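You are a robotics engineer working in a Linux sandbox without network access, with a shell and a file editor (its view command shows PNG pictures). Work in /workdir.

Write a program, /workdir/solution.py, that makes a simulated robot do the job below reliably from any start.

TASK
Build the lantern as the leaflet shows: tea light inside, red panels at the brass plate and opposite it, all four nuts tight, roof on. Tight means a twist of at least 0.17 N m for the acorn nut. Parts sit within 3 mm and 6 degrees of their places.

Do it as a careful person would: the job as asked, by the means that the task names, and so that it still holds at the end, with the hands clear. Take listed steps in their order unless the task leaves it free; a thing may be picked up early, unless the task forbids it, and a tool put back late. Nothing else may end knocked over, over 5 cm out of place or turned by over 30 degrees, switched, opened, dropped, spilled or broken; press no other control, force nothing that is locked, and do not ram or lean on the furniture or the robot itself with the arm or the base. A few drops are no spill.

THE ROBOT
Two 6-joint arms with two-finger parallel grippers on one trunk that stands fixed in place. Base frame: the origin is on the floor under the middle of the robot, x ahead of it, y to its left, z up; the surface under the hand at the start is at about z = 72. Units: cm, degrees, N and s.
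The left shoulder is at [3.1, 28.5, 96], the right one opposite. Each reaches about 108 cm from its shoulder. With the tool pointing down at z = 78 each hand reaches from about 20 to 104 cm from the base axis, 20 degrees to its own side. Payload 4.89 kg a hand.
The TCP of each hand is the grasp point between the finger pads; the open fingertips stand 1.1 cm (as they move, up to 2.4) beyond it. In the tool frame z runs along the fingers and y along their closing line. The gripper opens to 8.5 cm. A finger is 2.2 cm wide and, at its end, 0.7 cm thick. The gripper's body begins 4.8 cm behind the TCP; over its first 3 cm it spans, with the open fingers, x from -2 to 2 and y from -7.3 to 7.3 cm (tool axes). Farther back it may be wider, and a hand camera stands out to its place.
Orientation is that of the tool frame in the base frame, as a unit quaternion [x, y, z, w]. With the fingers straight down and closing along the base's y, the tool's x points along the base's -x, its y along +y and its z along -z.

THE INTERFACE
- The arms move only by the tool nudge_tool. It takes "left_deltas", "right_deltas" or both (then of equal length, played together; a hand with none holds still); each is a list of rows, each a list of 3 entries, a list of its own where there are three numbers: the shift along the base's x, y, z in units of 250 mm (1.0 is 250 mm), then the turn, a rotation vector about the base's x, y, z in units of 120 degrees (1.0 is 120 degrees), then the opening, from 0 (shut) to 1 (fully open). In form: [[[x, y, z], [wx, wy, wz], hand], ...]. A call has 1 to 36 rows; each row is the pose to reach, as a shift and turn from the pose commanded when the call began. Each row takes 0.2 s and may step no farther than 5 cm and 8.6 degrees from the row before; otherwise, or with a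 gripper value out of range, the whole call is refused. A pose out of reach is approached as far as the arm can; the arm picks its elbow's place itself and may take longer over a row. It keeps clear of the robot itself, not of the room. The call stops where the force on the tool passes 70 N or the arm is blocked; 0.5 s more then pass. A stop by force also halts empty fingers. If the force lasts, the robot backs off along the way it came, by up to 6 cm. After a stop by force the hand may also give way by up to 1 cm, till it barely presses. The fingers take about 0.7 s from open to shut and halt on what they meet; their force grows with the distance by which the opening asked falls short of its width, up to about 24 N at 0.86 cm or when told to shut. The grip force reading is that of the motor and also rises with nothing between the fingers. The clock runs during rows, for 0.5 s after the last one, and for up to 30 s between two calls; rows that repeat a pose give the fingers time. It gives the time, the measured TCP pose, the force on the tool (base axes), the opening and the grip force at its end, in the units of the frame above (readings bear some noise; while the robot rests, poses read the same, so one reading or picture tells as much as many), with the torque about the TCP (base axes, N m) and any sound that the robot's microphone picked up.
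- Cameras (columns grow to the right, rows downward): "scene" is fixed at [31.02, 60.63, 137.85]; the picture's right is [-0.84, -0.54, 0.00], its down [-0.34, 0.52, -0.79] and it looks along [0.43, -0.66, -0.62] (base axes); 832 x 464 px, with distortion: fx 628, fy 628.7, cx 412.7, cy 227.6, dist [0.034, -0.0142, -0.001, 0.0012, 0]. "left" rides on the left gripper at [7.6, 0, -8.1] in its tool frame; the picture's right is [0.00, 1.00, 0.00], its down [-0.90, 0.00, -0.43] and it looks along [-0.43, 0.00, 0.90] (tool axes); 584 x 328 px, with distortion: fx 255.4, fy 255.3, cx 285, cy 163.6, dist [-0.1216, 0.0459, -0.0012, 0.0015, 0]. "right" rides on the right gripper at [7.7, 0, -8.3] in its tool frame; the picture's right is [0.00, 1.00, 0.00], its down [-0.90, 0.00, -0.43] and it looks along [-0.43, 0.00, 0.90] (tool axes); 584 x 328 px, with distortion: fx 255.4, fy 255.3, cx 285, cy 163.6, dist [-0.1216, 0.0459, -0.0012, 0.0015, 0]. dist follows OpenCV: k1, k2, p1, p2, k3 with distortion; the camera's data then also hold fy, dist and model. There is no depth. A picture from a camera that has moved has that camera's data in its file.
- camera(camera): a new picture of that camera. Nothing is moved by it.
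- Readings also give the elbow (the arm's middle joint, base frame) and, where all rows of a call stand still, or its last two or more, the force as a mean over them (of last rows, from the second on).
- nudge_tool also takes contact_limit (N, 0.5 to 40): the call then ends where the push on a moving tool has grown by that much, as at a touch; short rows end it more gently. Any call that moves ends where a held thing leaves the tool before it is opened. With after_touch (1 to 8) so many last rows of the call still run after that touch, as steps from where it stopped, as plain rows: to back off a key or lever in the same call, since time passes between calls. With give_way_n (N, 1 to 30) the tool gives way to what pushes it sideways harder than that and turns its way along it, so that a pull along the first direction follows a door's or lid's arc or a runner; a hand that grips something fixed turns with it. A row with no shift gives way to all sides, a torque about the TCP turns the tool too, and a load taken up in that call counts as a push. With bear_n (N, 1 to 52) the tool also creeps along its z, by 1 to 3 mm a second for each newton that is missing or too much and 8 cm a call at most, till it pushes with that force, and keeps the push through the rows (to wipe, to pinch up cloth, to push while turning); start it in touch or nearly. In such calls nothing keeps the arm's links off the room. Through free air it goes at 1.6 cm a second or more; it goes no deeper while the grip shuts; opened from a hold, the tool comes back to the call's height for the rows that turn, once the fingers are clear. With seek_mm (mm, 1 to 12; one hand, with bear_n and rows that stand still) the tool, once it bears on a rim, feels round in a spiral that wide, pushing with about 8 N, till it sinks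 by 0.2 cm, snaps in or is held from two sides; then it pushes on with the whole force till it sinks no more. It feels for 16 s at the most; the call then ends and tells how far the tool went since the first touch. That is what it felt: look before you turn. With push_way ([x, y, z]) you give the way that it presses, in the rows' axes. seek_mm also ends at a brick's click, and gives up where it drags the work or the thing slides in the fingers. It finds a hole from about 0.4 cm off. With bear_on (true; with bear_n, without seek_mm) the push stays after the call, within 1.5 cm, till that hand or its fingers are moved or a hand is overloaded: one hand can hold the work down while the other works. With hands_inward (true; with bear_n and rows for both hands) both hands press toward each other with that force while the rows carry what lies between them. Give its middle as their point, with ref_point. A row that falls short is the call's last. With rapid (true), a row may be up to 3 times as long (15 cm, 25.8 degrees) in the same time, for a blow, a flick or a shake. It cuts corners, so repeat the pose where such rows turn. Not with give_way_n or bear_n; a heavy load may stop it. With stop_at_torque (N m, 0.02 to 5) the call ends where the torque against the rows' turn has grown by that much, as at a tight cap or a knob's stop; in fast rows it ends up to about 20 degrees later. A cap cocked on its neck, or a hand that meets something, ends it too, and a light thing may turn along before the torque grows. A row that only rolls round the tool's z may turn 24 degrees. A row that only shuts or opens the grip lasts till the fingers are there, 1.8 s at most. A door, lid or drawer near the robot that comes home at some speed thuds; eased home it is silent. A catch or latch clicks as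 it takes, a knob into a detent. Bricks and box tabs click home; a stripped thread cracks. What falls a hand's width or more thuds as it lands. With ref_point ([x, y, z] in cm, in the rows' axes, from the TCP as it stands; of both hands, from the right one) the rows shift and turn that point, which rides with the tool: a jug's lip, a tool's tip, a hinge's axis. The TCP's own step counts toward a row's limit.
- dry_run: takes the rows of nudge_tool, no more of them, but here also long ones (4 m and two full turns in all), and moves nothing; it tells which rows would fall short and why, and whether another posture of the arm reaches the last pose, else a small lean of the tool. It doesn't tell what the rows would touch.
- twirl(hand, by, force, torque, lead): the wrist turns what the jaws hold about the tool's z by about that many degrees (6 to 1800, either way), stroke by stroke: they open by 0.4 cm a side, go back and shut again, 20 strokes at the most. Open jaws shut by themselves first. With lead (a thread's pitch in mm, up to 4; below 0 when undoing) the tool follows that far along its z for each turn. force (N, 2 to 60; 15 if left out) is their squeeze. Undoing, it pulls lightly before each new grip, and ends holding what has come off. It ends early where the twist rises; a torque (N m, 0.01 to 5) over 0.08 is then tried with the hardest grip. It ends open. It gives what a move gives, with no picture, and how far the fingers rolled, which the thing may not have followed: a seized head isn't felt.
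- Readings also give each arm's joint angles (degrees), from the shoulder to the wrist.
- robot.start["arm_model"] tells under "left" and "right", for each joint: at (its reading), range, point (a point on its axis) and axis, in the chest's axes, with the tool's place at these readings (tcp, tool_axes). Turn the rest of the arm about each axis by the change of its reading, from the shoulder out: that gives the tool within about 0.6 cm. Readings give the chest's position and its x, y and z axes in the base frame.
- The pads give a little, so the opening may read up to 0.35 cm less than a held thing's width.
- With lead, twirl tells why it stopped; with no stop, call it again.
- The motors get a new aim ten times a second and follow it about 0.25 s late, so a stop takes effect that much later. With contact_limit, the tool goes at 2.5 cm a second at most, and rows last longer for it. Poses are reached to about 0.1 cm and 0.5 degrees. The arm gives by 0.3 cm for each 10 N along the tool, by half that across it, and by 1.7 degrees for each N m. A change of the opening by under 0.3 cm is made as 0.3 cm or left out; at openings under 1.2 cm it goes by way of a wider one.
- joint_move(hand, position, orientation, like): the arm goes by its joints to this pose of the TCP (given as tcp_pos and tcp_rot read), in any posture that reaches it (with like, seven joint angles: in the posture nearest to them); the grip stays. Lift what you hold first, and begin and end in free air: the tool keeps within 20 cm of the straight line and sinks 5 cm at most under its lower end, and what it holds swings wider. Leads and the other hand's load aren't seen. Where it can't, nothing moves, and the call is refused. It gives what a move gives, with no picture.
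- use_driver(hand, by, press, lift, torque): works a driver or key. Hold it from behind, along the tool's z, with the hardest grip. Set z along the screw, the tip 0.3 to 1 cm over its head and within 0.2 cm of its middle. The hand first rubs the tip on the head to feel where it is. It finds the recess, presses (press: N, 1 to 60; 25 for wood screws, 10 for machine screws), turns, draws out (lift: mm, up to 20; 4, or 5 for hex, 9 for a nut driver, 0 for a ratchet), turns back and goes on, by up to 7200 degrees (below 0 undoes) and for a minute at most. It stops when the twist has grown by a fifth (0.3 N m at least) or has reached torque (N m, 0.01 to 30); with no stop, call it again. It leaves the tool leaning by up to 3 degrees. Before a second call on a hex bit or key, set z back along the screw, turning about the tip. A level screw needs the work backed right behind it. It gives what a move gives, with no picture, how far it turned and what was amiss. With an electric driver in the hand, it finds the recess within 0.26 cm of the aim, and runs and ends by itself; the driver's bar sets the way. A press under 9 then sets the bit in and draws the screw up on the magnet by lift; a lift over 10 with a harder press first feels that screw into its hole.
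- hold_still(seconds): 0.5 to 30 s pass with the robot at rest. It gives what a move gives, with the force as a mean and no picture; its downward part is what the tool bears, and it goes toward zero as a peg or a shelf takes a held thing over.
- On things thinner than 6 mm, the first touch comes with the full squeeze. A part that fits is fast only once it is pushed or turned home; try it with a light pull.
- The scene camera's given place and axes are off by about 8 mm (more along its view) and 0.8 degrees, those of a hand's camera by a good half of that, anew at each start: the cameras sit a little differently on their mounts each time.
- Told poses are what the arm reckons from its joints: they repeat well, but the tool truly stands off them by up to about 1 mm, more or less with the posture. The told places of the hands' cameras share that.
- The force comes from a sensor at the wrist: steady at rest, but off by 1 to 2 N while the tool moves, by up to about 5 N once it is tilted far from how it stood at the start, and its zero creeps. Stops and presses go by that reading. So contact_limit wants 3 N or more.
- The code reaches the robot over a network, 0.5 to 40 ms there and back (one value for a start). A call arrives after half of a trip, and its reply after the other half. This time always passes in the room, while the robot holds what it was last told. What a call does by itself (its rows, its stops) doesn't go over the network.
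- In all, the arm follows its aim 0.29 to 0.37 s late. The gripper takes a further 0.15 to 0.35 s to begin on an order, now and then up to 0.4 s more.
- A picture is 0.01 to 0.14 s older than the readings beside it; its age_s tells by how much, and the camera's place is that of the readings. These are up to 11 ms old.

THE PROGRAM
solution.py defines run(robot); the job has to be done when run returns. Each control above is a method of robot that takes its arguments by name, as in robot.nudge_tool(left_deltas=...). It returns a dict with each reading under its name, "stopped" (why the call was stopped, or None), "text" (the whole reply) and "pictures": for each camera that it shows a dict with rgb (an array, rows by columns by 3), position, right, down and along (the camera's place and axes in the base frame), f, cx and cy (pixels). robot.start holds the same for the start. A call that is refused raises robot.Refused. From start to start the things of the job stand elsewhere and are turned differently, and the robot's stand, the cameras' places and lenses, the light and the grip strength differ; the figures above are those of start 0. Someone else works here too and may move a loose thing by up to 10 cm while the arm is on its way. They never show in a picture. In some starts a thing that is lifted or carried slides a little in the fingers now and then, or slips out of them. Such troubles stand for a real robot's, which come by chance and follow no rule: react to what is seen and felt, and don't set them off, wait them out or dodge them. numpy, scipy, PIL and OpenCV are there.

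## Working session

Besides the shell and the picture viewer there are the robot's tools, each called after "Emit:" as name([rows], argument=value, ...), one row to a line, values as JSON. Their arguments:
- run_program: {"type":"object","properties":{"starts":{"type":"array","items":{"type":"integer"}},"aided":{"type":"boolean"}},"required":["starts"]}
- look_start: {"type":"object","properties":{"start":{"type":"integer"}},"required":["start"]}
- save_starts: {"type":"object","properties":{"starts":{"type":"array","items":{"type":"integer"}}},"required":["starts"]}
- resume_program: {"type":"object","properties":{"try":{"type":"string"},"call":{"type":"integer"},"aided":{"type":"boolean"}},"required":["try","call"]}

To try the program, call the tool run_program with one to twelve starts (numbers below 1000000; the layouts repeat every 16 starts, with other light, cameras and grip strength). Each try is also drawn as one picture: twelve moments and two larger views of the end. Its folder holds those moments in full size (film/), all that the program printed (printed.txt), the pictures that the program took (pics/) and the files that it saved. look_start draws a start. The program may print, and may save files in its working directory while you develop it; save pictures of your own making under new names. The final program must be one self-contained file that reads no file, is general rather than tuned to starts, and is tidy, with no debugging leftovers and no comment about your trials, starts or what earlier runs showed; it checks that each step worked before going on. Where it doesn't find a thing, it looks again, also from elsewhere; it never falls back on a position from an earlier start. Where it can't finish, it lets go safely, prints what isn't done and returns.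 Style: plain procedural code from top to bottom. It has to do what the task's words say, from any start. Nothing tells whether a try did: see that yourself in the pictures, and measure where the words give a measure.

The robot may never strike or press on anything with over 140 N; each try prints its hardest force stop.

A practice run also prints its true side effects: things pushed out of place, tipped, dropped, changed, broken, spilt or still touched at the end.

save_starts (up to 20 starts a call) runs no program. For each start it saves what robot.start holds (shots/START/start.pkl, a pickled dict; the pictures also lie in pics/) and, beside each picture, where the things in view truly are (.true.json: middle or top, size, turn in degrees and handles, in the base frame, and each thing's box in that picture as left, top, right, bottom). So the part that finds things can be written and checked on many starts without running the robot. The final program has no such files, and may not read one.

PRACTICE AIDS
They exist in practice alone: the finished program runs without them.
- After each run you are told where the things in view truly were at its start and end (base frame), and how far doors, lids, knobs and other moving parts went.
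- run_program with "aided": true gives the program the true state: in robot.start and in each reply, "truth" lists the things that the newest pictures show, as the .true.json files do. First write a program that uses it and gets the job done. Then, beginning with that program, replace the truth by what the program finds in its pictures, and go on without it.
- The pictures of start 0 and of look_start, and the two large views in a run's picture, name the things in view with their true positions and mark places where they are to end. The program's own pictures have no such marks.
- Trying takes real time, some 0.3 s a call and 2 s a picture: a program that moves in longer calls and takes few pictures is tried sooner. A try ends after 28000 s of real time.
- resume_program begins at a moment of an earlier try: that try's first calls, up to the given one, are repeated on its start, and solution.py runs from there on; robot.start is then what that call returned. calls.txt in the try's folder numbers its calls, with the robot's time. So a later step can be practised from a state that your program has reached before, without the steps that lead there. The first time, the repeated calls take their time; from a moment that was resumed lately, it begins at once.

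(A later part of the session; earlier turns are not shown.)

```bash
cd /workdir; cat src/g_plan.py src/h_look.py
```

```text
# ------------------------------------------------------------------------------------- planning the moves

def grips_at(point, width, bites, turned=np.eye(4), pitches=range(-120, 121, 15), cost=0.0):
    """Ways to hold a part at a point: the fingertips reach a bite beyond it, and the tool may pitch about it."""
    return [{"pose": pose(point) @ turned @ pose(turn=pitch * Y) @ DOWN @ pose((side, 0, bite - tip_depth(width))),
             "point": np.array(point, float), "width": width,
             "cost": cost + abs(pitch) / 30 + 4 * (bites[0] - bite) + 2 * abs(side)}
            for pitch in pitches for bite in bites
            for side in ((0, -0.45, 0.45) if pitch and bite < 1 and width < 4 else (0,))]


def edge_grips(height, face, pitch):
    """Ways to hold a panel by its side edges, coming toward one of its faces."""
    bites = (np.array([0.6, 0.3, 0.08]) - 1.1 * abs(np.sin(np.radians(pitch)))) / np.cos(np.radians(pitch))
    return grips_at(height * Z, 8.3, bites, spin(90) @ pose(turn=90 * face * Y), [pitch],
                    8 + abs(height - 4.45) / 2 + abs(pitch) / 10)


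ALL_ROUND = range(-180, 180, 15)
PANEL_GRIPS = (grips_at((0, 0, 7.6), 0.3, (1.2,))
               + [grip for x, z in ((-2.9, 7.6), (2.9, 7.6), (-2.9, 4.5), (2.9, 4.5), (-2.9, 1.4), (2.9, 1.4), (0, 1.4))
                  for grip in grips_at((x, 0, z), 0.3, (1.0,), pitches=ALL_ROUND, cost=5)]
               + [grip for way in itertools.product((4.45, 3, 5.9, 1.5, 7.4), (-1, 1), (0, -20, 20, -35, 35))
                  for grip in edge_grips(*way)])
GRIPS = {
    "tea light": grips_at((0, 0, 1.25), 3.7, (0.4, 0.1), pitches=ALL_ROUND),
    "post": grips_at((0, 0, 8.0), 2.0, (1.4, 0.6, 0.2)) + grips_at((0, 0, 4.8), 2.0, (0.6, 0.2), cost=4),
    "red panel": PANEL_GRIPS,
    "green panel": PANEL_GRIPS,
    "frame": [grip for y in (-4.75, 4.75) for grip in grips_at((0, y, 0.4), 3.5, (0.9, 0.5, 0.2), pitches=(0, -15, 15))],
    "nut": grips_at((0, 0, 0.95), 2.4, (0.55, 0.3), pitches=ALL_ROUND)
    + grips_at((0, 0, 1.2), 2.4, (0.6, 0.3), pose(turn=90 * X), ALL_ROUND, 8)
    + grips_at((0, -0.07, 1.13), 2.6, (0.6, 0.3), pose(turn=45 * X), ALL_ROUND, 10),
    "roof": grips_at((0, 0, 4.2), 1.75, (1.0, 0.6)) + grips_at((0, 0, 0.7), 7.0, (0.4,), pitches=ALL_ROUND, cost=10),
}

# How far above its place a part first meets what guides it.
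ENTRIES = {"tea light": 0.6, "post": 11.1, "red panel": 9.0, "green panel": 9.0, "frame": 1.5, "nut": 0.7, "roof": 0.55}

# The tilts with which a part may be set down on the table, the most useful first.
RESTING_TILTS = {"tea light": (0, 15, 30, 90), "post": (0, 90), "red panel": (90,), "green panel": (90,), "frame": (0,),
                 "nut": (0, 12, 24, 45, 90, 123), "roof": (0, 15, 30, 90)}


def equal_poses(kind, at, flips=False):
    """All poses that a part's symmetry doesn't tell from this one."""
    if not PARTS[kind]["period"]:
        at = at @ spin(np.degrees(np.arctan2(at[2, 1], at[2, 0])) if tilt_of(at) > 1 else -yaw_of(at))
    poses = [at @ spin(turn) for turn in range(0, 360, PARTS[kind]["period"] or 15)]
    if flips and kind in ("post", "frame"):
        poses += [at @ pose(2 * PARTS[kind]["middle"] * Z, 180 * Y) for at in poses]
    return poses


def effort(hand, tool):
    """How awkward a pose is for an arm; infinite if it is out of reach."""
    spare = spare_reach(hand, tool) if tool[2, 2] < -0.5 else -10
    if spare < 0:
        return np.inf
    lean, yaw = lean_and_yaw(tool)
    return norm(lean) / 30 + (yaw / 100) ** 2 + max(0, 3 - spare) / 2 + abs(tool[1, 3] - SHOULDERS[hand][1]) / 20


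def finger_room(tool, width, others):
    """The opening with which the hand best comes to a grip and leaves it, and a cost for the tightness there."""
    best, shut = (None, np.inf), gap(moved(tool, hand_boxes(width)), others)
    for spare, cost in ((2.4, 0), (1.2, 1.5)) if shut > 0.04 else ():
        opening = min(width + spare, FULL_OPENING)
        rooms = [gap(moved(tool @ pose(-back * Z), hand_boxes(opening)), others) - 0.1 * back for back in (0, 2, 5)]
        if min(rooms) > 0.04:
            best = min(best, (opening, cost + 15 * max(0, 0.35 - min(*rooms, shut))), key=lambda option: option[1])
    return best


def best_target(hand, kind, grip, targets, others):
    """Where a part that is held in this way is best set down."""
    options = []
    for target in targets:
        for at in equal_poses(kind, target["at"]) if target["giver"] in (None, hand) and grip["width"] < target["widest"] else ():
            tool = at @ grip["pose"]
            cost = target["cost"] + effort(hand, tool)
            if cost < np.inf:
                options.append((cost + effort(hand, shifted(tool, (target["entry"] + 2.5) * Z)), at, target))
    best = {"cost": np.inf}
    for cost, at, target in sorted(options, key=lambda option: option[0])[:25]:
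        if cost >= best["cost"]:
            break
        opening, tightness = finger_room(at @ grip["pose"], grip["width"], others)
        above = moved(shifted(at @ grip["pose"], (target["entry"] + 1) * Z), hand_boxes(grip["width"]))
        if cost + tightness < best["cost"] and gap(above, others) > 0.1:
            best = {**target, "at": at, "opening": opening, "cost": cost + tightness}
    return best


def best_plan(thing, targets):
    """The best hand, grip and target for a thing, or None."""
    kind, others, ends = thing["kind"], obstacles(thing), {}
    grips = [grip for grip in GRIPS[kind]
             if gap(moved(grip["pose"], hand_boxes(min(grip["width"] + 1.2, FULL_OPENING))), PARTS[kind]["boxes"]) > 0]
    options = [(grip["cost"] + effort(hand, at @ grip["pose"]) + STATE["random"].uniform(0, STATE["setbacks"]), hand, at, i)
               for hand in HANDS if hand != STATE["giver"] for at in equal_poses(kind, thing["at"], True) for i, grip in enumerate(grips)]
    best = {"cost": np.inf}
    for cost, hand, at, i in sorted(options, key=lambda option: option[0]):
        if cost >= best["cost"]:
            break
        if (hand, i) not in ends:
            ends[hand, i] = best_target(hand, kind, grips[i], targets, others)
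        cost, tool = cost + ends[hand, i]["cost"], at @ grips[i]["pose"]
        if cost < best["cost"] and min(spare_reach(hand, tool @ pose(-5 * Z)), spare_reach(hand, shifted(tool, 3 * Z))) > -0.5:
            opening, tightness = finger_room(tool, grips[i]["width"], others)
            if cost + tightness < best["cost"]:
                best = {"cost": cost + tightness, "hand": hand, "at": at, "grip": grips[i], "opening": opening,
                        "target": ends[hand, i]}
    return best if best["cost"] < np.inf else None


def free_slots(kind):
    taken = [thing["slot"] for thing in STATE["things"] if thing["kind"] == kind]
    return [index for index in range(len(SLOTS[kind])) if index not in taken]


def resting_places(thing, tilt):
    """Places on the bare table before the board where a thing can be set down with a tilt."""
    kind, places = thing["kind"], []
    others = np.vstack([boxes_of(other) for other in STATE["things"] if other is not thing] + [NO_BOXES])
    for heading in range(0, 360, 90 if tilt else 360):
        turn = spin(heading) @ pose(turn=tilt * X) @ pose(-PARTS[kind]["middle"] * Z)
        spots = [STATE["bench"] @ pose((x, y, -0.9 - foot_of(kind, turn))) for x in (-21, -27) for y in (-12, 0, 12, -24, 24)]
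        places += [at @ turn for at in spots if gap(moved(at, column(6.5, -3, 5)), others) > 1][:3]
    return places


def target_at(at, entry=1.2, slot=None, cost=0.0, widest=FULL_OPENING, giver=None):
    """A place to bring a part to: its slot, a resting place, or where a giver holds it out to the other hand."""
    return {"at": at, "entry": entry, "slot": slot, "cost": cost, "widest": widest, "giver": giver}


def halfway_targets(thing, in_the_air):
    """Lists of places where a thing can wait for a better grip, the most useful first."""
    kind, bench = thing["kind"], STATE["bench"]
    if "panel" in kind:
        others = np.vstack([boxes_of(other) for other in STATE["things"] if other is not thing] + [NO_BOXES])
        racks = [bench @ pose((x, 26.5, 0), 90 * Z) for x in ROWS]
        yield [target_at(at, cost=distance(at, thing["at"]) / 15, widest=1) for at in racks
               if gap(moved(at, PARTS[kind]["boxes"]), others) > 1]
    if "panel" in kind and in_the_air:
        middle = (bench[0, 3] - 21, 0, bench[2, 3] + 12)
        yield [target_at(pose(middle, 45 * side * X) @ pose(-4.45 * Z), 0, giver=hand) for hand, side in zip(HANDS, (1, -1))]
    for tilt in RESTING_TILTS[kind]:
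        yield [target_at(at, cost=distance(at, thing["at"]) / 15) for at in resting_places(thing, tilt)]


def plan_for(thing):
    """Plans to put a thing in its place, or failing that to bring it to where it can be gripped better."""
    kind = thing["kind"]
    slots = [target_at(STATE["base"] @ SLOTS[kind][slot], ENTRIES[kind], slot) for slot in free_slots(kind)]
    if kind == "nut":
        slots = sorted(slots, key=lambda slot: abs(slot["at"][0, 3] - thing["at"][0, 3])) if tilt_of(thing["at"]) < 5 else []
    for targets in itertools.chain([slots[:1]], halfway_targets(thing, not STATE["giver"])):
        plan = targets and best_plan(thing, targets)
        if plan:
            return plan
    raise Trouble(f"there is no way to grip the {kind}")


def within_reach(hand, tool):
    inward = (SHOULDERS[hand] - tool[:3, 3]) * (1, 1, 0)
    steps = (shifted(tool, step * inward / norm(inward)) for step in range(20))
    return next((at for at in steps if spare_reach(hand, at) > 0), tool)


def travel(hand, goal, held=None):
    """Moves a hand to a pose by the lowest way that keeps it and what it holds clear of everything."""
    start, others = tool_of(hand), obstacles(held)
    shape = hand_boxes(STATE["opening"][hand] if held is None else held["grip"]["width"])
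    if held is not None:
        shape = np.vstack([shape, moved(held["in_hand"], PARTS[held["kind"]]["boxes"])])
    top, best = max(start[2, 3], goal[2, 3]), (-np.inf, None)
    ends = [(at, gap(moved(at, shape), others)) for at in (start, goal)]
    routes = [[goal]] + [[*(within_reach(hand, shifted(at, (-back, 0, top + rise - at[2, 3]))) for at in (start, goal)), goal]
                         for back in (0, 8, 18) for rise in (0, 2, 4, 7, 11, 16)]
    for route in routes:
        path = [at for a, b in zip([start, *route], route) for at in between(a, b, 1.2)]
        margin = min(min(gap(moved(at, shape), others) + 0.1 - min(1.8, *(room + 0.25 * distance(at, end) for end, room in ends)),
                         spare_reach(hand, at) + 1) for at in path)
        best = max(best, (margin, route), key=lambda option: option[0])
        if margin >= 0:
            break
    if best[0] < -1.2:
        raise Trouble("the hand has no clear way")
    legs = [between(a, b, 3.0) for a, b in zip([start, *best[1]], best[1]) if norm(a - b) > 1e-6]
    stopped = legs and follow(hand, [at for leg in legs for at in leg + leg[-1:]])
    if stopped or distance(tool_of(hand), goal) > 1:
        raise Trouble(stopped or "the hand did not get there")


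# ------------------------------------------------------------------------------------------ looking round

MOUNT = pose((7.68, 0, -8.33), -25.45 * Y) @ spin(90)
PARKED = {"left": tool_pose((48, 45, 104)), "right": tool_pose((48, -45, 104))}


def free_the_bench_for(hand):
    other = HANDS[1 - HANDS.index(hand)]
    if other != STATE["giver"] and distance(tool_of(other), PARKED[other]) > 2:
        travel(other, PARKED[other])


def look_from(hand, tool):
    free_the_bench_for(hand)
    if STATE["opening"][hand] < FULL_OPENING and gap(moved(tool_of(hand), hand_boxes(FULL_OPENING)), obstacles()) > 0.5:
        set_opening(hand, FULL_OPENING)
    travel(hand, tool)
    if STATE["opening"][hand] < FULL_OPENING:
        set_opening(hand, FULL_OPENING)
    return take_view(hand)


def aimed_at(point, away, yaw, lean):
    """The tool's pose that has a point in the clear part of the picture, so far away."""
    tool = tool_pose((0, 0, 0), yaw, lean)
    return shifted(tool, point - apply(tool @ MOUNT, away * np.array([0, -0.17, 0.985])))


def vantages(hand, points, away, count, thing=None):
    """Reachable poses that show some points well and from as different sides as can be."""
    middle, others, options = points.mean(axis=0), obstacles(thing), []
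    for yaw, sideways, forward in itertools.product((0, -45, 45, -90, 90), (0, -20, 20), (0, -18, -35, 18)):
        tool = aimed_at(middle, away, yaw, (sideways, forward, 0))
        cost, eye = effort(hand, tool), (tool @ MOUNT)[:3, 3]
        if cost < np.inf and gap(moved(tool, hand_boxes(FULL_OPENING)), obstacles()) > 2:
            cost += 12 * hidden(eye, points, others[2:], 0.6).mean() + STATE["random"].uniform(0, STATE["setbacks"] / 2)
            if thing is not None and "panel" in thing["kind"]:
                cost += max(0, 45 - abs(90 - angle(eye - middle, thing["at"][:3, 1]))) / 3
            options.append((cost, tool, eye - middle))
    chosen = []

    def worth(option):
        apart = [angle(option[2], other[2]) + norm(turn_of(option[1] @ inv(other[1]))) / 4 for other in chosen]
        return min(apart + [60]) / 8 - option[0]

    while options and len(chosen) < count:
        chosen.append(options.pop(max(range(len(options)), key=lambda i: worth(options[i]))))
    return sorted((option[1] for option in chosen), key=lambda tool: lean_and_yaw(tool)[1])


def overview(hand, stations):
    """Pictures of spots of the bench, given as x, y, the distance and the tool's yaw for the left hand."""
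    side, views = 1 if hand == "left" else -1, []
    for x, y, away, yaw in stations:
        point = apply(STATE["bench"], (x, side * y, 0))
        tools = (aimed_at(point, away, side * yaw, forward * Y) for forward in (0, -10, -20, -30, -40))
        views += [look_from(hand, tool) for tool in itertools.islice((t for t in tools if spare_reach(hand, t) > 0), 1)]
    return views


def learn_pine(view):
    """Takes the colour of the pine board, the largest bright and warm thing in a picture, as the camera's measure."""
    pixels = view["rgb"].reshape(-1, 3) + 1
    warm, yellow = np.log(pixels[:, 0] / pixels[:, 1]), np.log(pixels[:, 1] / pixels[:, 2])
    pixels = pixels[(warm > 0) & (warm < 0.3) & (yellow > 0.12) & (yellow < 0.42) & (warm + yellow > 0.2)]
    STATE["pine"][view["hand"]] = np.median(pixels[pixels[:, 1] > 0.72 * np.percentile(pixels[:, 1], 90)], axis=0)


def find_base():
    views = []
    for stations in ([(-10, 8, 44, 0), (2, -8, 44, 0), (6, 12, 44, 0)], [(-20, 0, 48, 0), (10, -20, 46, 30), (10, 25, 46, -30)]):
        views += overview("right", stations)
        learn_pine(views[0])
        found = [fit("base", at, views, play=(2, 2, 2, 0, 0, 10), reaches=(12, 8, 6, 4, 3, 3))
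                 for at in likely_poses("base", views, True, 5)]
        solid = [(at, share) for at, share in found if share > 0.3 and colour_share(views, "walnut", apply(at, flat(circle(2), 1.8))) > 0.6]
        if solid:
            at = max(solid, key=lambda result: result[1])[0]
            STATE["bench"] = at @ spin(-90 * round(yaw_of(at) / 90))
            return views
    raise Trouble("the lantern's base is not to be seen")


def colour_share(views, colour, points):
    """How much of a colour the pictures show at some points."""
    return np.mean(np.concatenate([sample(colour_map(view, colour), project(view, points)[None])[0][in_sight(view, points, NO_BOXES)]
                                   for view in views] + [[0]]))


def calibrate(hand, views):
    """Finds how a camera truly sits on its hand, and where the base stands, from pictures of the base."""
    outline = apply(STATE["bench"], np.vstack([flat(6.6 * CORNERS, 1.9), flat(RODS, 12.4)]))
    for away in (27, 31):
        views = views + [look_from(hand, tool) for tool in vantages(hand, outline - 3 * Z, away, 7)]
        STATE["mount_error"][hand] = np.eye(4)
        at, share = fit("base", STATE["bench"], views, play=(2, 2, 1, 0, 0, 5), reaches=(18, 14, 10, 7, 5, 3, 2, 2), mount=True)
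        if share > 0.55:
            STATE["bench"] = at
            return views
    raise Trouble(f"the {hand} camera's pictures of the base don't agree")


def find_brass_plate(views):
    sides = [STATE["bench"] @ spin(turn) for turn in (0, 90, 180, 270)]
    plate = flat([(-5.95, y) for y in np.linspace(-1.5, 1.5, 7)], 1.8)
    shares = [colour_share(views, "brass", apply(at, plate)) for at in sides]
    if max(shares) < 0.25:
        raise Trouble("the brass plate is not to be seen")
    STATE["base"] = sides[np.argmax(shares)]


def survey(needed):
    """Finds all loose things anew. Where one of the needed kind is missing, it looks again from elsewhere."""
    rounds = ([(-22, 14, 36, 0), (-8, 30, 36, 0), (2, 22, 34, 70), (6, 16, 34, 0), (2, 12, 36, -60)],
              [(-28, 30, 30, 40), (-28, 4, 30, -40), (-6, 36, 28, -50), (10, 30, 28, 0), (14, 8, 28, -70), (0, 0, 30, 80)])
    views, former = [], [thing for thing in STATE["things"] if thing["slot"] is None]
    for stations in rounds:
        views += overview("left", stations) + overview("right", stations)
        STATE["things"] = [thing for thing in STATE["things"] if thing["slot"] is not None]
        for upright in (True, False):
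            for kind in ("frame", "roof", "red panel", "green panel", "post", "tea light", "nut"):
                search(kind, views, upright, former)
        if not missing(needed):
            return


def inspect(thing):
    """Fits a thing to close pictures, and returns these."""
    kind = thing["kind"]
    corners = PARTS[kind]["hulls"][0][0]
    points = apply(thing["at"], corners[corners[:, 2] > 0.3])
    points += middle_of(kind, thing["at"]) - points.mean(axis=0) if "panel" in kind or kind == "post" else 0
    hand, away = min(HANDS, key=lambda hand: norm(points[0] - SHOULDERS[hand]) - 8 * (hand == STATE["hand"])), 15 + 0.9 * np.ptp(corners, axis=0).max()
    for farther in (0, 4, 8):
        tools = vantages(hand, points, away + farther, 3 if kind == "nut" else 2, thing)
        if len(tools) > 1:
            views = [look_from(hand, tool) for tool in tools]
            at, share = best_fit(kind, look_alikes(kind, thing["at"]), views, thing)
            if share > 0.4:
                thing["at"], STATE["hand"] = at, hand
                return views
            break
    raise Trouble(f"the {kind} is not where it was")
```

```bash
cd /workdir; cat src/i_job.py; cat src/z_dev.py; cat s1.py mk.py build.sh lg.sh ed.py
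```

```text
# --------------------------------------------------------------------------------------- handling the parts

def feel_toward(hand, goal, step=0.4, limit=6):
    """Moves gently till the hand touches something. Returns how far it is left from the goal."""
    stopped = move(hand, goal, step=step, contact_limit=limit)
    if stopped and "as much as was asked" not in stopped:
        raise Trouble(stopped)
    return distance(tool_of(hand), goal)


def check_grip(hand, kind, grip):
    if not max(grip["width"] - 0.45, 0.12) < reading(hand, "opening") < grip["width"] + 0.45:
        raise Trouble(f"the {kind} is not between the fingers")


def reach_over_edges(hand, tool, others):
    """Brings the jaws round a thing that they hardly span: one finger goes down first and pushes it along a little."""
    tip = tip_depth(FULL_OPENING)
    side = max((-1, 1), key=lambda side: gap(moved(tool @ pose((0, 0.5 * side, -0.3)), hand_boxes(FULL_OPENING)), others))
    finger = pose((0, side * FULL_OPENING / 2, tip))

    def hooked(out, roll, depth):
        return tool @ pose((0, side * out, depth)) @ finger @ pose(turn=side * roll * X) @ inv(finger)

    move(hand, hooked(0.35, 7, -2), step=1)
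    depth = 0.3 - feel_toward(hand, hooked(0.35, 7, 0.3), 0.12, 3)
    move(hand, hooked(-0.22, 7, depth), step=0.2)
    move(hand, hooked(-0.22, 3.5, depth), hooked(-0.22, 0, depth))


def pick(thing, plan, views):
    hand, grip, kind = plan["hand"], plan["grip"], thing["kind"]
    free_the_bench_for(hand)
    set_opening(hand, plan["opening"])
    travel(hand, plan["at"] @ grip["pose"] @ pose(-5 * Z))
    view, blockers = take_view(hand), obstacles(thing)[2:]
    at, _ = fit(kind, plan["at"], views + [view] * 2, blockers, (0.3, 0.3, 0.03, 0.3, 0.3, 3), (5, 3, 2, 2))
    if fit(kind, at, [view], blockers, (0.1, 0.1, 0.1, 1, 1, 1), (3, 3))[1] < 0.25:
        raise Trouble(f"the {kind} has been moved")
    tool = at @ grip["pose"]
    if grip["width"] > FULL_OPENING - 0.5:
        reach_over_edges(hand, tool, obstacles(thing))
    elif feel_toward(hand, tool @ pose(-2.5 * Z), 0.5) > 0.3 or feel_toward(hand, tool, 0.25, 5) > 0.3:
        raise Trouble(f"the fingers met something on their way to the {kind}")
    set_opening(hand, max(grip["width"] - 1.5, 0))
    check_grip(hand, kind, grip)
    if STATE["giver"]:
        let_go(STATE["giver"], thing, FULL_OPENING)
    in_hand = inv(tool_of(hand)) @ at
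    thing.update(grip=grip, in_hand=shifted(in_hand, -apply(in_hand, grip["point"])[1] * Y))
    STATE["held"] = hand, thing
    rises = (rise for rise in np.arange(1.5, 13, 0.5)
             if gap(moved(shifted(at, rise * Z), PARTS[kind]["boxes"]), obstacles(thing)) > 0.6)
    if feel_toward(hand, within_reach(hand, shifted(tool_of(hand), next(rises, 3) * Z)), 0.5, 15) > 0.5:
        raise Trouble(f"the {kind} is caught")


def hand_over(thing, plan):
    """Holds a thing out, and takes it with the other hand. Returns that hand's plan."""
    giver = plan["hand"]
    travel(giver, plan["target"]["at"] @ inv(thing["in_hand"]), thing)
    check_grip(giver, thing["kind"], thing["grip"])
    thing["at"], STATE["giver"] = tool_of(giver) @ thing["in_hand"], giver
    plan = plan_for(thing)
    pick(thing, plan, [])
    free_the_bench_for(plan["hand"])
    return plan


def line_up(hand, thing, target):
    """Looks how the thing sits in the hand and where its target is now. Returns the tool's pose for the target."""
    kind, tool, view = thing["kind"], tool_of(hand), take_view(hand)
    check_grip(hand, kind, thing["grip"])
    guess, others = tool @ thing["in_hand"], obstacles(thing)
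    turn = 10 if kind == "roof" else 1.5
    found = [fit(kind, guess, [view], others[2:], play, pivot=apply(guess, thing["grip"]["point"]))
             for play in ((0.03, 0.03, 0.5, 1, 1, turn), (0.3, 0.3, 0.5, 10, 10, 10))]
    at, share = found[int(found[1][1] > found[0][1] + 0.1)]
    if share > 0.3:
        thing["in_hand"] = inv(tool) @ at
    goal = target["at"]
    if target["slot"] is not None:
        blockers = np.vstack([moved(at, PARTS[kind]["boxes"])] + [boxes_of(t) for t in STATE["things"] if t is not thing])
        base, _ = fit("base", STATE["base"], [view], blockers, (0.1, 0.1, 0.01, 0, 0, 0.7), (4, 3, 2, 2))
        goal = base @ inv(STATE["base"]) @ goal
    return goal @ inv(thing["in_hand"])


def lower_into_place(hand, thing, seat, entry):
    """Lowers a held part, and feels round for the way in where it catches. Returns whether it went home."""
    move(hand, shifted(seat, (entry + 1.2) * Z), step=0.5)
    for _ in range(3):
        feel_toward(hand, placed(tool_of(hand), [*tool_of(hand)[:2, 3], seat[2, 3] - 0.6]), 0.22 if entry > 2 else 0.12, 5)
        if tool_of(hand)[2, 3] < seat[2, 3] + min(0.9, entry / 2):
            return True
        height = tool_of(hand)[2, 3]
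        follow(hand, [tool_of(hand)], rest=2, bear_n=7, seek_mm=3, push_way=[0, 0, -1])
        check_grip(hand, thing["kind"], thing["grip"])
        if tool_of(hand)[2, 3] > height - 0.15:
            return False
    return False


def put(hand, thing, target):
    kind, threaded = thing["kind"], thing["kind"] == "nut" and target["slot"] is not None
    hover = shifted(target["at"] @ inv(thing["in_hand"]), (target["entry"] + 2.5) * Z)
    travel(hand, hover, thing)
    for _ in range(3):
        seat = line_up(hand, thing, target)
        if start_thread(hand, thing, seat) if threaded else lower_into_place(hand, thing, seat, target["entry"]):
            let_go(hand, thing, target["opening"])
            return
        feel_toward(hand, placed(tool_of(hand), [*tool_of(hand)[:2, 3], hover[2, 3]]), 0.5, 15)
    raise Trouble(f"the {kind} does not go into its place")


def let_go(hand, thing, opening):
    thing["at"] = tool_of(hand) @ thing["in_hand"]
    set_opening(hand, opening)
    STATE["held"] = STATE["giver"] = None
    move(hand, tool_of(hand) @ pose(-5 * Z), step=1)


def seated_slot(thing):
    """The free place that a thing sits in, or None."""
    kind = thing["kind"]
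    for index in free_slots(kind):
        for at in equal_poses(kind, thing["at"], True):
            error = inv(STATE["base"] @ SLOTS[kind][index]) @ at
            off = middle_of(kind, error) - PARTS[kind]["middle"] * Z
            if kind == "nut" and norm(off[:2]) < 0.3 and -0.3 < off[2] < 1 and tilt_of(error) < 20:
                return index
            if norm(off) < 0.3 and (norm(turn_of(error)) if PARTS[kind]["period"] else tilt_of(error)) < 6:
                return index
    return None


# ------------------------------------------------------------------------------------------------ the nuts

TIGHT = 0.2


def round_about(point, tool, degrees):
    return pose(point, degrees * Z) @ shifted(tool, -point)


def arc(point, tool, degrees, step=7.5):
    return [round_about(point, tool, turn) for turn in np.linspace(0, degrees, int(abs(degrees) / step + 1.99))[1:]]


def start_thread(hand, nut, seat):
    """Sets a held nut on its rod and turns it. Returns whether it then stands a light pull."""
    move(hand, shifted(seat, 1.7 * Z), step=0.5)
    feel_toward(hand, seat, 0.1, 4)
    point, others = (tool_of(hand) @ nut["in_hand"])[:3, 3], obstacles(nut)
    path = list(itertools.takewhile(lambda tool: spare_reach(hand, tool) > 0 and gap(moved(tool, hand_boxes(2.4)), others) > 0,
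                                    arc(point, tool_of(hand), -240)))
    if path:
        follow(hand, path, stop_at_torque=0.15)
    feel_toward(hand, shifted(tool_of(hand), 0.6 * Z), 0.1, 4)
    return reading(hand, "ft_force")[2] < -2 or bool(STATE["reply"]["stopped"])


def stroke_plan(nut):
    """The hand, the first pose and the angle of the longest and most upright strokes that turn a nut."""
    place, others, best = (STATE["base"] @ SLOTS["nut"][nut["slot"]])[:3, 3], obstacles(nut), (np.inf,)
    grips = grips_at((0, 0, 0.95), 2.4, (0.6, 0.45, 0.3), pitches=(0, 8, -8, 16, -16, 24, -24, 32, -32))
    for hand, grip in itertools.product(HANDS, grips):
        first, span = None, 0
        for yaw in range(120, -121, -15) if grip["cost"] < best[0] else ():
            tool = pose(place, yaw * Z) @ grip["pose"]
            if spare_reach(hand, shifted(tool, 2 * Z)) < 0 or gap(moved(tool, hand_boxes(2.4)), others) < 0.15:
                first = None
                continue
            first, span = (tool, 0) if first is None else (first, span + 15)
            if span and span % 45 == 0:
                cost = 2 * grip["cost"] + 400 / span + effort(hand, first) / 4 + (hand != STATE["hand"]) / 2
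                best = min(best, (cost, hand, first, span), key=lambda option: option[0])
    if len(best) == 1:
        raise Trouble("no hand can turn the nut")
    return best[1:]


def twist_on(hand, point):
    """The torque about an upright line through a point, as the wrist feels it."""
    lever = (tool_of(hand)[:3, 3] - point) / 100
    return reading(hand, "ft_torque")[2] + np.cross(lever, reading(hand, "ft_force"))[2]


def tighten(nut):
    hand, first, span = stroke_plan(nut)
    point, turned, seated = (STATE["base"] @ SLOTS["nut"][nut["slot"]])[:3, 3], 0, False
    free_the_bench_for(hand)
    set_opening(hand, 4.2)
    travel(hand, shifted(first, 2 * Z) @ pose(-2 * Z))
    if feel_toward(hand, first, 0.3) > 0.3:
        raise Trouble("the fingers met something on their way to the nut")
    while turned < 4500:
        zero, twist = twist_on(hand, point), 0
        if not 2.0 < set_opening(hand, 0) < 2.9:
            raise Trouble("the nut is not between the fingers")
        if seated:
            for tool in arc(point, first, -min(span, 60), 3):
                follow(hand, [tool], rest=2)
                twist = twist_on(hand, point) - zero
                if twist > TIGHT:
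                    break
        else:
            stopped = follow(hand, arc(point, first, -span), stop_at_torque=0.12)
        angle_made = lean_and_yaw(first)[1] - lean_and_yaw(tool_of(hand))[1]
        seated, turned = twist_on(hand, point) - zero > 0.08 or bool(stopped), turned + max(angle_made, 45)
        set_opening(hand, 4.2)
        if twist > TIGHT:
            move(hand, tool_of(hand) @ pose(-5 * Z), step=1)
            return
        follow(hand, arc(point, first, -angle_made, 20)[-2::-1] + [first], rest=1, rapid=True)
    raise Trouble("the nut does not come tight")


# ------------------------------------------------------------------------------------------------- the job

def advance(kind):
    """Brings one more part of a kind into its place."""
    loose = [thing for thing in STATE["things"] if thing["kind"] == kind and thing["slot"] is None]
    if not loose:
        raise Trouble(f"no {kind} is to be seen")
    loose.sort(key=lambda thing: (thing["at"][2, 3] < STATE["base"][2, 3] + 5, thing["at"][0, 3]))
    thing = loose[STATE["setbacks"] // 2 % len(loose)]
    for _ in range(7):
        views = inspect(thing)
        thing["slot"] = seated_slot(thing)
        if thing["slot"] is not None:
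            break
        plan = plan_for(thing)
        pick(thing, plan, views)
        if plan["target"]["giver"]:
            plan = hand_over(thing, plan)
        put(plan["hand"], thing, plan["target"])
    else:
        raise Trouble(f"the {kind} does not stay in its place")
    if kind == "nut":
        try:
            tighten(thing)
        except Trouble:
            thing["slot"] = None
            raise


def set_aside(hand, thing):
    """Sets a held thing down in a free place, or failing that right below the hand."""
    try:
        for targets in halfway_targets(thing, False):
            target = best_target(hand, thing["kind"], thing["grip"], targets, obstacles(thing))
            if target["cost"] < np.inf:
                put(hand, thing, target)
                return
    except Trouble as trouble:
        print(f"Setback: {trouble}.")
    if reading(hand, "opening") > max(thing["grip"]["width"] - 0.45, 0.12):
        shift(hand, -25 * Z, step=0.5, contact_limit=4)
        let_go(hand, thing, thing["grip"]["width"] + 1.2)


def withdraw(hand):
    if tool_of(hand)[2, 3] < STATE["bench"][2, 3] + 20:
        set_opening(hand, max(STATE["opening"][hand], reading(hand, "opening") + 1.2))
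        move(hand, tool_of(hand) @ pose(-4 * Z), step=1)
        move(hand, within_reach(hand, placed(tool_of(hand), [*tool_of(hand)[:2, 3], STATE["bench"][2, 3] + 21])), step=2)


def make_safe():
    """Sets down what a hand still holds, and brings both hands up clear of the bench."""
    holder, thing = STATE["held"] or (None, None)
    for hand in sorted(HANDS, key=lambda hand: hand == holder):
        if hand == holder and reading(hand, "opening") > max(thing["grip"]["width"] - 0.45, 0.12):
            STATE["giver"] = None
            free_the_bench_for(hand)
            set_aside(hand, thing)
        withdraw(hand)
    STATE["held"] = STATE["giver"] = None


def build():
    views = calibrate("right", find_base())
    left = overview("left", [(-10, 8, 44, 0), (2, 20, 40, 0)])
    learn_pine(left[0])
    find_brass_plate(views + calibrate("left", left))
    survey("tea light")
    for kind in SLOTS:
        STATE["setbacks"] = 0
        while free_slots(kind):
            try:
                if STATE["setbacks"]:
                    survey(kind)
                advance(kind)
                STATE["setbacks"] = 0
            except Trouble as trouble:
                print(f"Setback: {trouble}.")
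                STATE["setbacks"] += 1
                if STATE["setbacks"] > 5:
                    raise
                make_safe()


def run(robot):
    STATE.update(robot=robot, reply=robot.start, opening=dict.fromkeys(HANDS, FULL_OPENING), held=None, giver=None, hand="right",
                 mount_error={hand: np.eye(4) for hand in HANDS}, pine={}, bench=pose((76, 0, 73)), things=[],
                 setbacks=0, random=np.random.default_rng(0))
    try:
        build()
        print("The lantern is built.")
    except Trouble as trouble:
        make_safe()
        print(f"Stopped: {trouble}. Not in place: {', '.join(kind for kind in SLOTS if free_slots(kind))}.")
    for hand in HANDS:
        travel(hand, PARKED[hand])


# ======== development hooks (not part of the final file)
import os, pickle, time, traceback, functools
np.set_printoptions(precision=2, suppress=True, linewidth=200)
DEV = {"views": [], "truth": [], "depth": 0, "t0": time.time()}
KIND = {'acorn nut': ('nut', 1.2), 'electric tea light': ('tea light', 1.85), 'grooved post': ('post', 4.8), 'star panel': ('red panel', 4.45),
        'tree panel': ('green panel', 4.45), 'lantern roof': ('roof', 2.5), 'top frame': ('frame', .4), 'lantern base': ('base', 6.15)}
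def log(*a):
    with open('log.txt', 'a') as f: print(f"[{STATE['reply']['time_s']:.0f}s c{DEV.get('calls',0)} v{len(DEV['views'])}]" + ' ' * DEV['depth'], *a, file=f)
def vs_truth(kind, at):
    c = apply(at, dict(KIND.values())[kind] * Z)
    T = [t for t in DEV['truth'] if KIND.get(t['name'], [0])[0] == kind]
    out = f"{c} tilt {tilt_of(at):.0f} yaw {yaw_of(at):.1f}"
    if T:
        t = min(T, key=lambda t: norm(c - t['centre'])); out += f" err {c - t['centre']} true tilt {t['tilt']} yaw {t['yaw']}"
    return out
def tp(T):
    l, y = lean_and_yaw(T); return f"{T[:3,3]} yaw {y:.0f} lean {l[:2].round(0)}"
class Spy:
    def __init__(s, robot): s.r = robot; s.start = robot.start; s.Refused = robot.Refused
    def __getattr__(s, name):
        def call(**k):
            r = getattr(s.r, name)(**k); DEV['calls'] = DEV.get('calls', 0) + 1
            if 'truth' in r and name == 'camera': DEV['truth'] = r['truth']
            if name == 'camera': DEV['pic'] = r['pictures'][k['camera']]
            elif r['stopped'] or 'seek_mm' in k or 'stop_at_torque' in k:
                h = 'left' if 'left_deltas' in k else 'right'; STATE['reply'] = r
                log('  >', *(f'{a[:7]}={b}' for a, b in k.items() if 'deltas' not in a and a != 'push_way'), str(r['stopped']).split('): ')[-1].split(';')[0].replace('the force on the tool changed by as much as was asked', 'touch')[:70], tp(tool_of(h)), 'F', reading(h, 'ft_force'), 'T', reading(h, 'ft_torque'), 'o', reading(h, 'opening'))
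            return r
        return call
def hook(name, after=None, before=None):
    f = globals()[name]
    @functools.wraps(f)
    def g(*a, **k):
        if before: before(*a, **k)
        t = time.process_time(); r = f(*a, **k); DEV['dt'] = time.process_time() - t
        if after: after(r, *a, **k)
        return r
    globals()[name] = g
def snapshot():
    return {k: pickle.loads(pickle.dumps(v)) for k, v in STATE.items() if k not in ('robot', 'reply')}
def _view(w, hand):
    DEV['views'].append(dict(hand=hand, pic=DEV['pic'], truth=DEV['truth'], tag=DEV.get('tag', ''), call=DEV['calls'], state=snapshot(),
                             reply={k: v for k, v in STATE['reply'].items() if k not in ('pictures', 'truth')}))
hook('take_view', _view)
for n in ('calibrate', 'survey', 'inspect', 'pick', 'line_up'): hook(n, before=lambda *a, n=n, **k: DEV.update(tag=n))
hook('calibrate', lambda r, h, v: log('calibrated', h, vs_truth('base', STATE['bench']), STATE['mount_error'][h][:3, 3], turn_of(STATE['mount_error'][h]), 'pine', STATE['pine'][h]))
hook('survey', lambda r, k: log('survey', f"{DEV['dt']:.0f}s", 'missing', [k for k in SLOTS if missing(k)], '; '.join(f"{t['kind']} {middle_of(t['kind'],t['at']).round(1)} t{tilt_of(t['at']):.0f}" for t in STATE['things'] if t['slot'] is None)))
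hook('inspect', lambda r, t: log('inspected', t['kind'], r[0]['hand'], f"q {DEV['q']:.2f}", vs_truth(t['kind'], t['at']), 'slot', seated_slot(t)))
hook('best_fit', lambda r, *a: DEV.update(q=r[1]))
hook('plan_for', lambda p, t: log('plan', f"{DEV['dt']:.1f}s", p['hand'], f"cost {p['cost']:.1f} w {p['grip']['width']} o {p['opening']:.1f}/{p['target']['opening']:.1f}", tp(p['at'] @ p['grip']['pose']), '-> slot', p['target']['slot'], p['target']['giver'] or '', tp(p['target']['at'] @ p['grip']['pose'])))
hook('pick', lambda r, t, p, v: log('picked', 'o', reading(p['hand'], 'opening'), 'grip', reading(p['hand'], 'gripper_force')))
hook('line_up', lambda r, h, t, g: log('lined', vs_truth(t['kind'], tool_of(h) @ t['in_hand']), '| moved in hand', (tool_of(h) @ (t['in_hand'] - DEV['ih']))[:3, 3], 'target shift', (r @ t['in_hand'] - g['at'])[:3, 3]), lambda h, t, g: DEV.update(ih=t['in_hand']))
hook('stroke_plan', lambda r, n: log('strokes', r[0], tp(r[1]), r[2], f"{DEV['dt']:.1f}s"))
hook('tighten', lambda r, n: log('tight'))
hook('twist_on', lambda r, h, p: DEV.setdefault('tw', []).append(round(float(r), 2)))
hook('tighten', lambda r, n: log('twists', DEV.pop('tw')))
def _trouble(self, text): Exception.__init__(self, text); log('TROUBLE', text, '<', ' < '.join(f.name for f in traceback.extract_stack()[-2:-9:-1] if f.name != 'g'))
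Trouble.__init__ = _trouble
SCEN = {}
_travel, _free_slots = travel, free_slots
def travel(hand, goal, held=None):
    todo = held is not None and DEV['scen'].get('drop', {}).get(held['kind'])
    part = todo.pop(0) if todo else None
    if part is None: return _travel(hand, goal, held)
    real = globals()['follow']
    def cut(hand, path, **k):
        globals()['follow'] = real; n = max(2, int(len(path) * part)); real(hand, path[:n])
        log('DEV DROP', held['kind'], 'from', middle_of(held['kind'], tool_of(hand) @ held['in_hand']))
        set_opening(hand, min(8.5, held['grip']['width'] + .6)); set_opening(hand, 0); return 'dev drop'
    globals()['follow'] = cut
    return _travel(hand, goal, held)
def free_slots(kind): return [] if kind in DEV['scen'].get('skip', ()) else _free_slots(kind)
hook('reach_over_edges', lambda r, h, t, o: log('over edges', tp(tool_of(h)), 'planned', tp(t), 'F', reading(h, 'ft_force')))
hook('start_thread', lambda r, h, n, s: log('thread', r, 'dz', (tool_of(h) - s)[:3, 3], 'F', reading(h, 'ft_force')))
hook('set_aside', before=lambda h, t: log('set aside', t['kind']))
_run = run
def run(robot):
    DEV['scen'] = SCEN.get(KEYS.get(tuple(robot.start['left_tcp_pos'][:2])), {}); STATE['reply'] = robot.start; log('scenario', DEV['scen'], os.getcwd())
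    try: (globals().get('dev_run') or _run)(Spy(robot))
    except Exception: log('CRASH', traceback.format_exc())
    finally:
        log('end', f"{time.time() - DEV['t0']:.0f}s real"); pickle.dump(DEV['views'], open('views.pkl', 'wb'))
P = ('red panel', 'green panel')
SCEN = {8: dict(skip=('tea light', *P)), 12: {}, 7: dict(skip=('tea light', *P), drop={'frame': [.4], 'roof': [.5]}), 0: dict(skip=('tea light', *P)),
        3: dict(skip=('frame', 'nut', 'roof'), drop={'tea light': [.6], 'post': [.3, None, None, .6]}),
        1: dict(skip=('tea light', 'frame', 'nut', 'roof'), drop={'red panel': [.55], 'green panel': [.3]}),
        9: dict(skip=('tea light', 'frame', 'nut', 'roof'), drop={'red panel': [.15], 'green panel': [.75]})}
"""mk.py scen.py : dev build with scenarios"""
import pickle,glob,sys,os
K={tuple(pickle.load(open(f,'rb'))['left_tcp_pos'][:2]):int(f.split('/')[1]) for f in glob.glob('shots/*/start.pkl')}
open('extra.py','w').write(f'KEYS = {K}\n'+(open(sys.argv[1]).read() if len(sys.argv)>1 else ''))
os.system('./build.sh extra.py')
#!/bin/bash
# build.sh [final | extra.py]
cd /workdir
if [ "$1" = final ]; then cat src/[a-x]*.py > solution.py; else cat src/[a-x]*.py src/z_dev.py $1 > solution.py; fi
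python3 -m pyflakes solution.py 2>/dev/null; python3 -c "import solution"
#!/bin/bash
# lg.sh run from_s to_s : compact log
awk -v a=${2:-0} -v b=${3:-99999} '{t=substr($1,2)+0} t>=a && t<=b' runs/$1/log.txt | grep -v "stop_at=0.12 None\|  > contact=[45] touch\|  > stop_at=0.15 None\|^.\{,22\}tight$" | sed -e 's/; the commanded pose.*//' -e 's/ < .*//' -e 's/  */ /g' -e 's/\[ /[/g' -e 's/ \]/]/g' -e 's/-0\.\([] ]\)/0\1/g' -e 's/ 0\.\([] ]\)/ 0\1/g' -e 's/\[0\. /[0 /g' -e 's/ lean \[0 0\]//g' -e 's/ yaw [-0-9.]* err/ err/' -e 's/\(true tilt [0-9]*\) yaw [-0-9.]*/\1/' -e 's/ target shift.*//' | cut -c1-${4:-170}
def sub(p,old,new):
    p='/workdir/src/'+p if '/' not in p else p
    s=open(p).read(); assert old in s,(p,old); open(p,'w').write(s.replace(old,new))
def subfn(p,start,end,new):
    p='/workdir/src/'+p if '/' not in p else p
    s=open(p).read(); a=s.index(start); b=s.index(end,a+1) if end else len(s); open(p,'w').write(s[:a]+new+s[b:])
```

```bash
cd /workdir; cat dev.py; cat ds.py; grep -n -B6 -A3 "fingers met" runs/018_start7/log.txt | cut -c1-220 | head -70; nproc; free -g
```

```text
import os,sys,pickle,time
for f in sorted(os.listdir('/workdir/src')):
    if f.endswith('.py') and f[0]<'y': exec(compile(open('/workdir/src/'+f).read(),f,'exec'))
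from ds import load,montage
class Fake:
    def __init__(s,pic,hand): s.p={hand:pic}
    def camera(s,camera): return {'pictures':s.p}
def view_of(v):
    STATE['robot']=Fake(v['pic'],v['hand']); STATE['reply']=v['reply']
    w=take_view(v['hand']); w['tag']=v['tag']; w['truth']=v['truth']; w['raw']=v['pic']['rgb']; return w
STATE['mount_error']={h:np.eye(4) for h in HANDS}; STATE['giver']=None
np.set_printoptions(precision=2,suppress=True,linewidth=170)
def base_of(V):
    F=np.array([t for v in V for t in v['truth'] if 'frame' in t['name']][0]['centre']); B=F-[7,-27,0]; B[2]=72.9; return pose(B)
def overlay(view,items,zoom=3,half=None,blockers=NO_BOXES,edges=False,centre=None):
    kind,at=items[0]
    c=project(view,apply(at,[PARTS[kind]['middle']*Z]) if centre is None else np.array([centre]))[0]
    if half is None: half=int(np.abs(project(view,apply(at,np.vstack([h for h,_ in PARTS[kind]['hulls']])))-c).max()+12)
    M=np.array([[zoom,0,(half-c[0])*zoom],[0,zoom,(half-c[1])*zoom]])
    im=cv2.warpAffine(np.ascontiguousarray(view['raw']),M,(int(2*half*zoom),)*2,flags=cv2.INTER_CUBIC)
    for kind,at in items:
        P,O,C=edge_points(view,kind,at,blockers)
        if not len(P): continue
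        px=project(view,apply(at,P))
        for p in px@M[:,:2].T+M[:,2]: cv2.circle(im,tuple(np.round(p*8).astype(int)),8,(0,255,255),-1,cv2.LINE_AA,3)
        if edges:
            o,cl=find_edges(view,px,O,C,3)
            for p,w in zip((px+o[:,None]*O)@M[:,:2].T+M[:,2],cl):
                if w>.15: cv2.circle(im,tuple(np.round(p*8).astype(int)),8,(255,0,255),-1,cv2.LINE_AA,3)
    return im
def plane_view(view,at,xr,yr,ppc=20,grid=1,raw=True):
    """picture of plane z=0 of pose at; columns = x, rows = -y"""
    xs=np.arange(xr[0]*ppc,xr[1]*ppc+1)/ppc; ys=np.arange(yr[1]*ppc,yr[0]*ppc-1,-1)/ppc
    G=np.stack([*np.meshgrid(xs,ys),np.zeros((len(ys),len(xs)))],-1)
    px=project(view,apply(at,G.reshape(-1,3))).reshape(*G.shape[:2],2).astype(np.float32)
    im=cv2.remap(np.ascontiguousarray(view['raw']),px,None,cv2.INTER_CUBIC)
    if grid:
        o=im.copy()
        for x in np.arange(np.ceil(xr[0]/grid)*grid,xr[1]+.01,grid):
            c=int(round((x-xr[0])*ppc)); cv2.line(o,(c,0),(c,len(ys)),(0,255,255),1); cv2.putText(im,f'{x:g}',(c-4,10),0,.33,(255,255,255),1)
        for y in np.arange(np.ceil(yr[0]/grid)*grid,yr[1]+.01,grid):
            r=int(round((yr[1]-y)*ppc)); cv2.line(o,(0,r),(len(xs),r),(0,255,255),1); cv2.putText(im,f'{y:g}',(0,r+3),0,.33,(255,255,255),1)
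        im=cv2.addWeighted(im,.75,o,.25,0)
    return im
def views_of(s,run='016'):
    V=load(f'{run}_start{s}'); C=pickle.load(open('cal.pkl','rb'))
    for h in HANDS: STATE['mount_error'][h]=C[s,h]
    return [view_of(v) for v in V],base_of(V)
def crop(view,p,size,out=200):
    c=project(view,np.array([p],float))[0]; d=apply(inv(camera_of(view)),p)[2]
    half=size/2*255/d; z=out/2/half
    return cv2.warpAffine(np.ascontiguousarray(view['raw']),np.array([[z,0,(half-c[0])*z],[0,z,(half-c[1])*z]]),(out,out),flags=cv2.INTER_CUBIC)
def things_of(W):
    T=[]
    for w in W:
        for t in w['truth']:
            if 'centre' in t and not any(t['name']==u['name'] and norm(np.subtract(t['centre'],u['centre']))<.5 for u in T): T.append(t)
    return T
def best_views(W,p,n):
    ok=[w for w in W if in_sight(w,np.array([p],float)+1.3*np.vstack([np.eye(3),-np.eye(3)]),NO_BOXES).all()]
    return sorted(ok,key=lambda w:norm(camera_of(w)[:3,3]-p))[:n]
KIND={'acorn nut':('nut',1.2),'electric tea light':('tea light',1.85),'grooved post':('post',4.8),'star panel':('red panel',4.45),'tree panel':('green panel',4.45),'lantern roof':('roof',2.5),'top frame':('frame',.4),'lantern base':('base',6.15)}
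def true_pose(t): return pose(t['centre'],t['yaw']*Z)@pose(-KIND[t['name']][1]*Z)
def set_pine(W,B):
    STATE['pine']={}
    for h in HANDS:
        P=apply(B,[[x,y,0] for x in np.arange(-10.5,14,1) for y in (-10,10)])
        w=[w for w in W if w['hand']==h][0]; STATE['pine'][h]=np.median(sample(w['rgb'],project(w,P)[None])[0],axis=0)
CLEATS=np.vstack([moved(spin(t),box((6.5,7.8),(-3.1,3.1),(0,1.15))) for t in (0,90,180,270)]+[column(.3,1.8,11,r) for r in RODS])
def restore(V,i):
    STATE.update(pickle.loads(pickle.dumps(V[i]['state']))); STATE['reply']=V[i]['reply']
def tp(T):
    l, y = lean_and_yaw(T); return f"{T[:3,3]} yaw {y:.0f} lean {l[:2].round(0)}"
def vs_truth(kind, at, truth):
    c = apply(at, dict(KIND.values())[kind] * Z)
    T = [t for t in truth if KIND.get(t['name'], [0])[0] == kind]
    out = f"{c} tilt {tilt_of(at):.0f} yaw {yaw_of(at):.1f}"
    if T:
        t = min(T, key=lambda t: norm(c - t['centre'])); out += f" err {c - t['centre']} true tilt {t['tilt']} yaw {t['yaw']}"
    return out
def nearest_thing(kind,p): return min((t for t in STATE['things'] if t['kind']==kind),key=lambda t:norm(middle_of(kind,t['at'])-p))
import pickle,sys,numpy as np,cv2
def load(run): return pickle.load(open(f'runs/{run}/views.pkl','rb'))
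def montage(ims,cols,out,scale=1.0):
    ims=[cv2.resize(np.clip(i,0,255).astype(np.uint8),None,fx=scale,fy=scale,interpolation=cv2.INTER_AREA if scale<1 else cv2.INTER_CUBIC) for i in ims]
    h=max(i.shape[0] for i in ims); w=max(i.shape[1] for i in ims)
    rows=(len(ims)+cols-1)//cols
    M=np.zeros((rows*h,cols*w,3),np.uint8)
    for k,i in enumerate(ims):
        if i.ndim==2: i=np.dstack([i]*3)
        M[k//cols*h:k//cols*h+i.shape[0],k%cols*w:k%cols*w+i.shape[1]]=i
    cv2.imwrite(out,M[:,:,::-1])
if __name__=='__main__':
    V=load(sys.argv[1])
    idx=eval(sys.argv[2]) if len(sys.argv)>2 else range(len(V))
    ims=[]
    for k in idx:
        im=np.ascontiguousarray(V[k]['pic']['rgb']).copy(); cv2.putText(im,f"{k} {V[k]['tag']} {V[k]['hand']}",(5,320),0,0.6,(255,255,0),2); ims.append(im)
    montage(ims,int(sys.argv[3]) if len(sys.argv)>3 else 4,'v/m.png',float(sys.argv[4]) if len(sys.argv)>4 else 0.75)
142-[1261s c582 v123]   > stop_at=0.12 None [85.89  6.91 87.22] yaw -105 lean [-0.  0.] F [ 0.5 -0.4  0.2] T [0.09 0.09 0.06] o 2.39
143-[1269s c587 v123]   > stop_at=0.12 the torque grew by the amount asked [85.89  6.9  87.28] yaw 108 lean [-0. -0.] F [ 1.2 -0.2  0.1] T [ 0.09  0.12 -0.12] o 2.39
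144-[1282s c596 v123] tight
145-[1282s c596 v123] twists [0.03, 0.06, 0.03, 0.0, 0.02, 0.03, 0.01, 0.02, 0.02, 0.03, 0.03, 0.03, 0.02, 0.01, 0.0, 0.0, -0.01, 0.06, 0.01, -0.12, 0.02, 0.12, 0.15, 0.19, 0.22, 0.22]
146-[1299s c604 v126] inspected nut left q 0.91 [94.92 -1.92 74.13] tilt 0 yaw 3.6 err [ 0.12 -0.12  0.03] true tilt 0 yaw 88.0 slot None
147-[1299s c604 v126] plan 1.0s left cost 10.7 w 2.4 o 4.8/4.8 [94.29 -1.75 75.89] yaw -15 lean [ -8. -29.] -> slot 0  [85.24 16.51 87.49] yaw 0 lean [ -0. -30.]
148:[1313s c609 v127] TROUBLE the fingers met something on their way to the nut < pick < advance < build < run < run
149-[1353s c634 v137] survey 16s missing [] roof [ 68.2 -14.5  74.1] t15; red panel [74.1 38.2 77.6] t0; red panel [74.1 38.2 77.6] t0; green panel [80.1 38.2 77.4] t0; green panel [80.1 38.2 77.4] t0; tea light [72.4 -6
150-[1387s c641 v140] inspected nut left q 0.92 [94.93 -1.92 74.12] tilt 0 yaw 0.8 err [ 0.13 -0.12  0.02] true tilt 0 yaw 88.0 slot None
151-[1387s c641 v140] plan 1.0s left cost 11.0 w 2.4 o 4.8/4.8 [94.31 -1.76 75.89] yaw -15 lean [ -8. -29.] -> slot 0  [85.24 16.51 87.49] yaw 0 lean [ -0. -30.]
152:[1402s c646 v141] TROUBLE the fingers met something on their way to the nut < pick < advance < build < run < run
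153-[1442s c671 v151] survey 14s missing [] roof [ 68.2 -14.5  74.1] t15; red panel [74.1 38.2 77.6] t0; red panel [74.1 38.2 77.6] t0; green panel [80.1 38.3 77.4] t0; green panel [80.1 38.3 77.4] t0; tea light [72.4 -6
154-[1474s c678 v154] inspected nut left q 0.91 [94.94 -1.93 74.12] tilt 0 yaw 74.3 err [ 0.14 -0.13  0.02] true tilt 0 yaw 88.0 slot None
155-[1474s c678 v154] plan 1.1s left cost 11.5 w 2.4 o 4.8/4.8 [94.32 -1.76 75.89] yaw -15 lean [ -8. -29.] -> slot 0  [85.24 16.51 87.49] yaw 0 lean [ -0. -30.]
156:[1488s c683 v155] TROUBLE the fingers met something on their way to the nut < pick < advance < build < run < run
157-[1528s c708 v165] survey 13s missing [] roof [ 68.2 -14.6  74.1] t15; red panel [74.1 38.2 77.6] t0; red panel [74.1 38.2 77.6] t0; green panel [80.1 38.2 77.4] t0; green panel [80.1 38.2 77.4] t0; tea light [72.4 -6
158-[1560s c715 v168] inspected nut left q 0.91 [94.95 -1.92 74.13] tilt 0 yaw 2.2 err [ 0.15 -0.12  0.03] true tilt 0 yaw 88.0 slot None
159-[1560s c715 v168] plan 1.1s left cost 12.8 w 2.4 o 4.8/4.8 [94.32 -1.75 75.89] yaw -15 lean [ -8. -29.] -> slot 0  [85.24 16.51 87.49] yaw 0 lean [ -0. -30.]
160:[1575s c720 v169] TROUBLE the fingers met something on their way to the nut < pick < advance < build < run < run
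161-[1615s c745 v179] survey 14s missing [] roof [ 68.2 -14.6  74.1] t15; red panel [74.1 38.2 77.6] t0; red panel [74.1 38.2 77.4] t0; green panel [80.1 38.2 77.4] t0; green panel [80.1 38.2 77.4] t0; tea light [72.4 -6
162-[1647s c752 v182] inspected nut left q 0.92 [94.93 -1.93 74.13] tilt 0 yaw 1.6 err [ 0.13 -0.13  0.03] true tilt 0 yaw 88.0 slot None
163-[1647s c752 v182] plan 1.1s left cost 11.9 w 2.4 o 4.8/4.8 [94.31 -2.1  75.89] yaw 15 lean [  8. -29.] -> slot 0  [85.24 16.51 87.49] yaw 0 lean [ -0. -30.]
2
               total        used        free      shared  buff/cache   available
Mem:               3           0           3           0           0           3
Swap:              0           0           0
```

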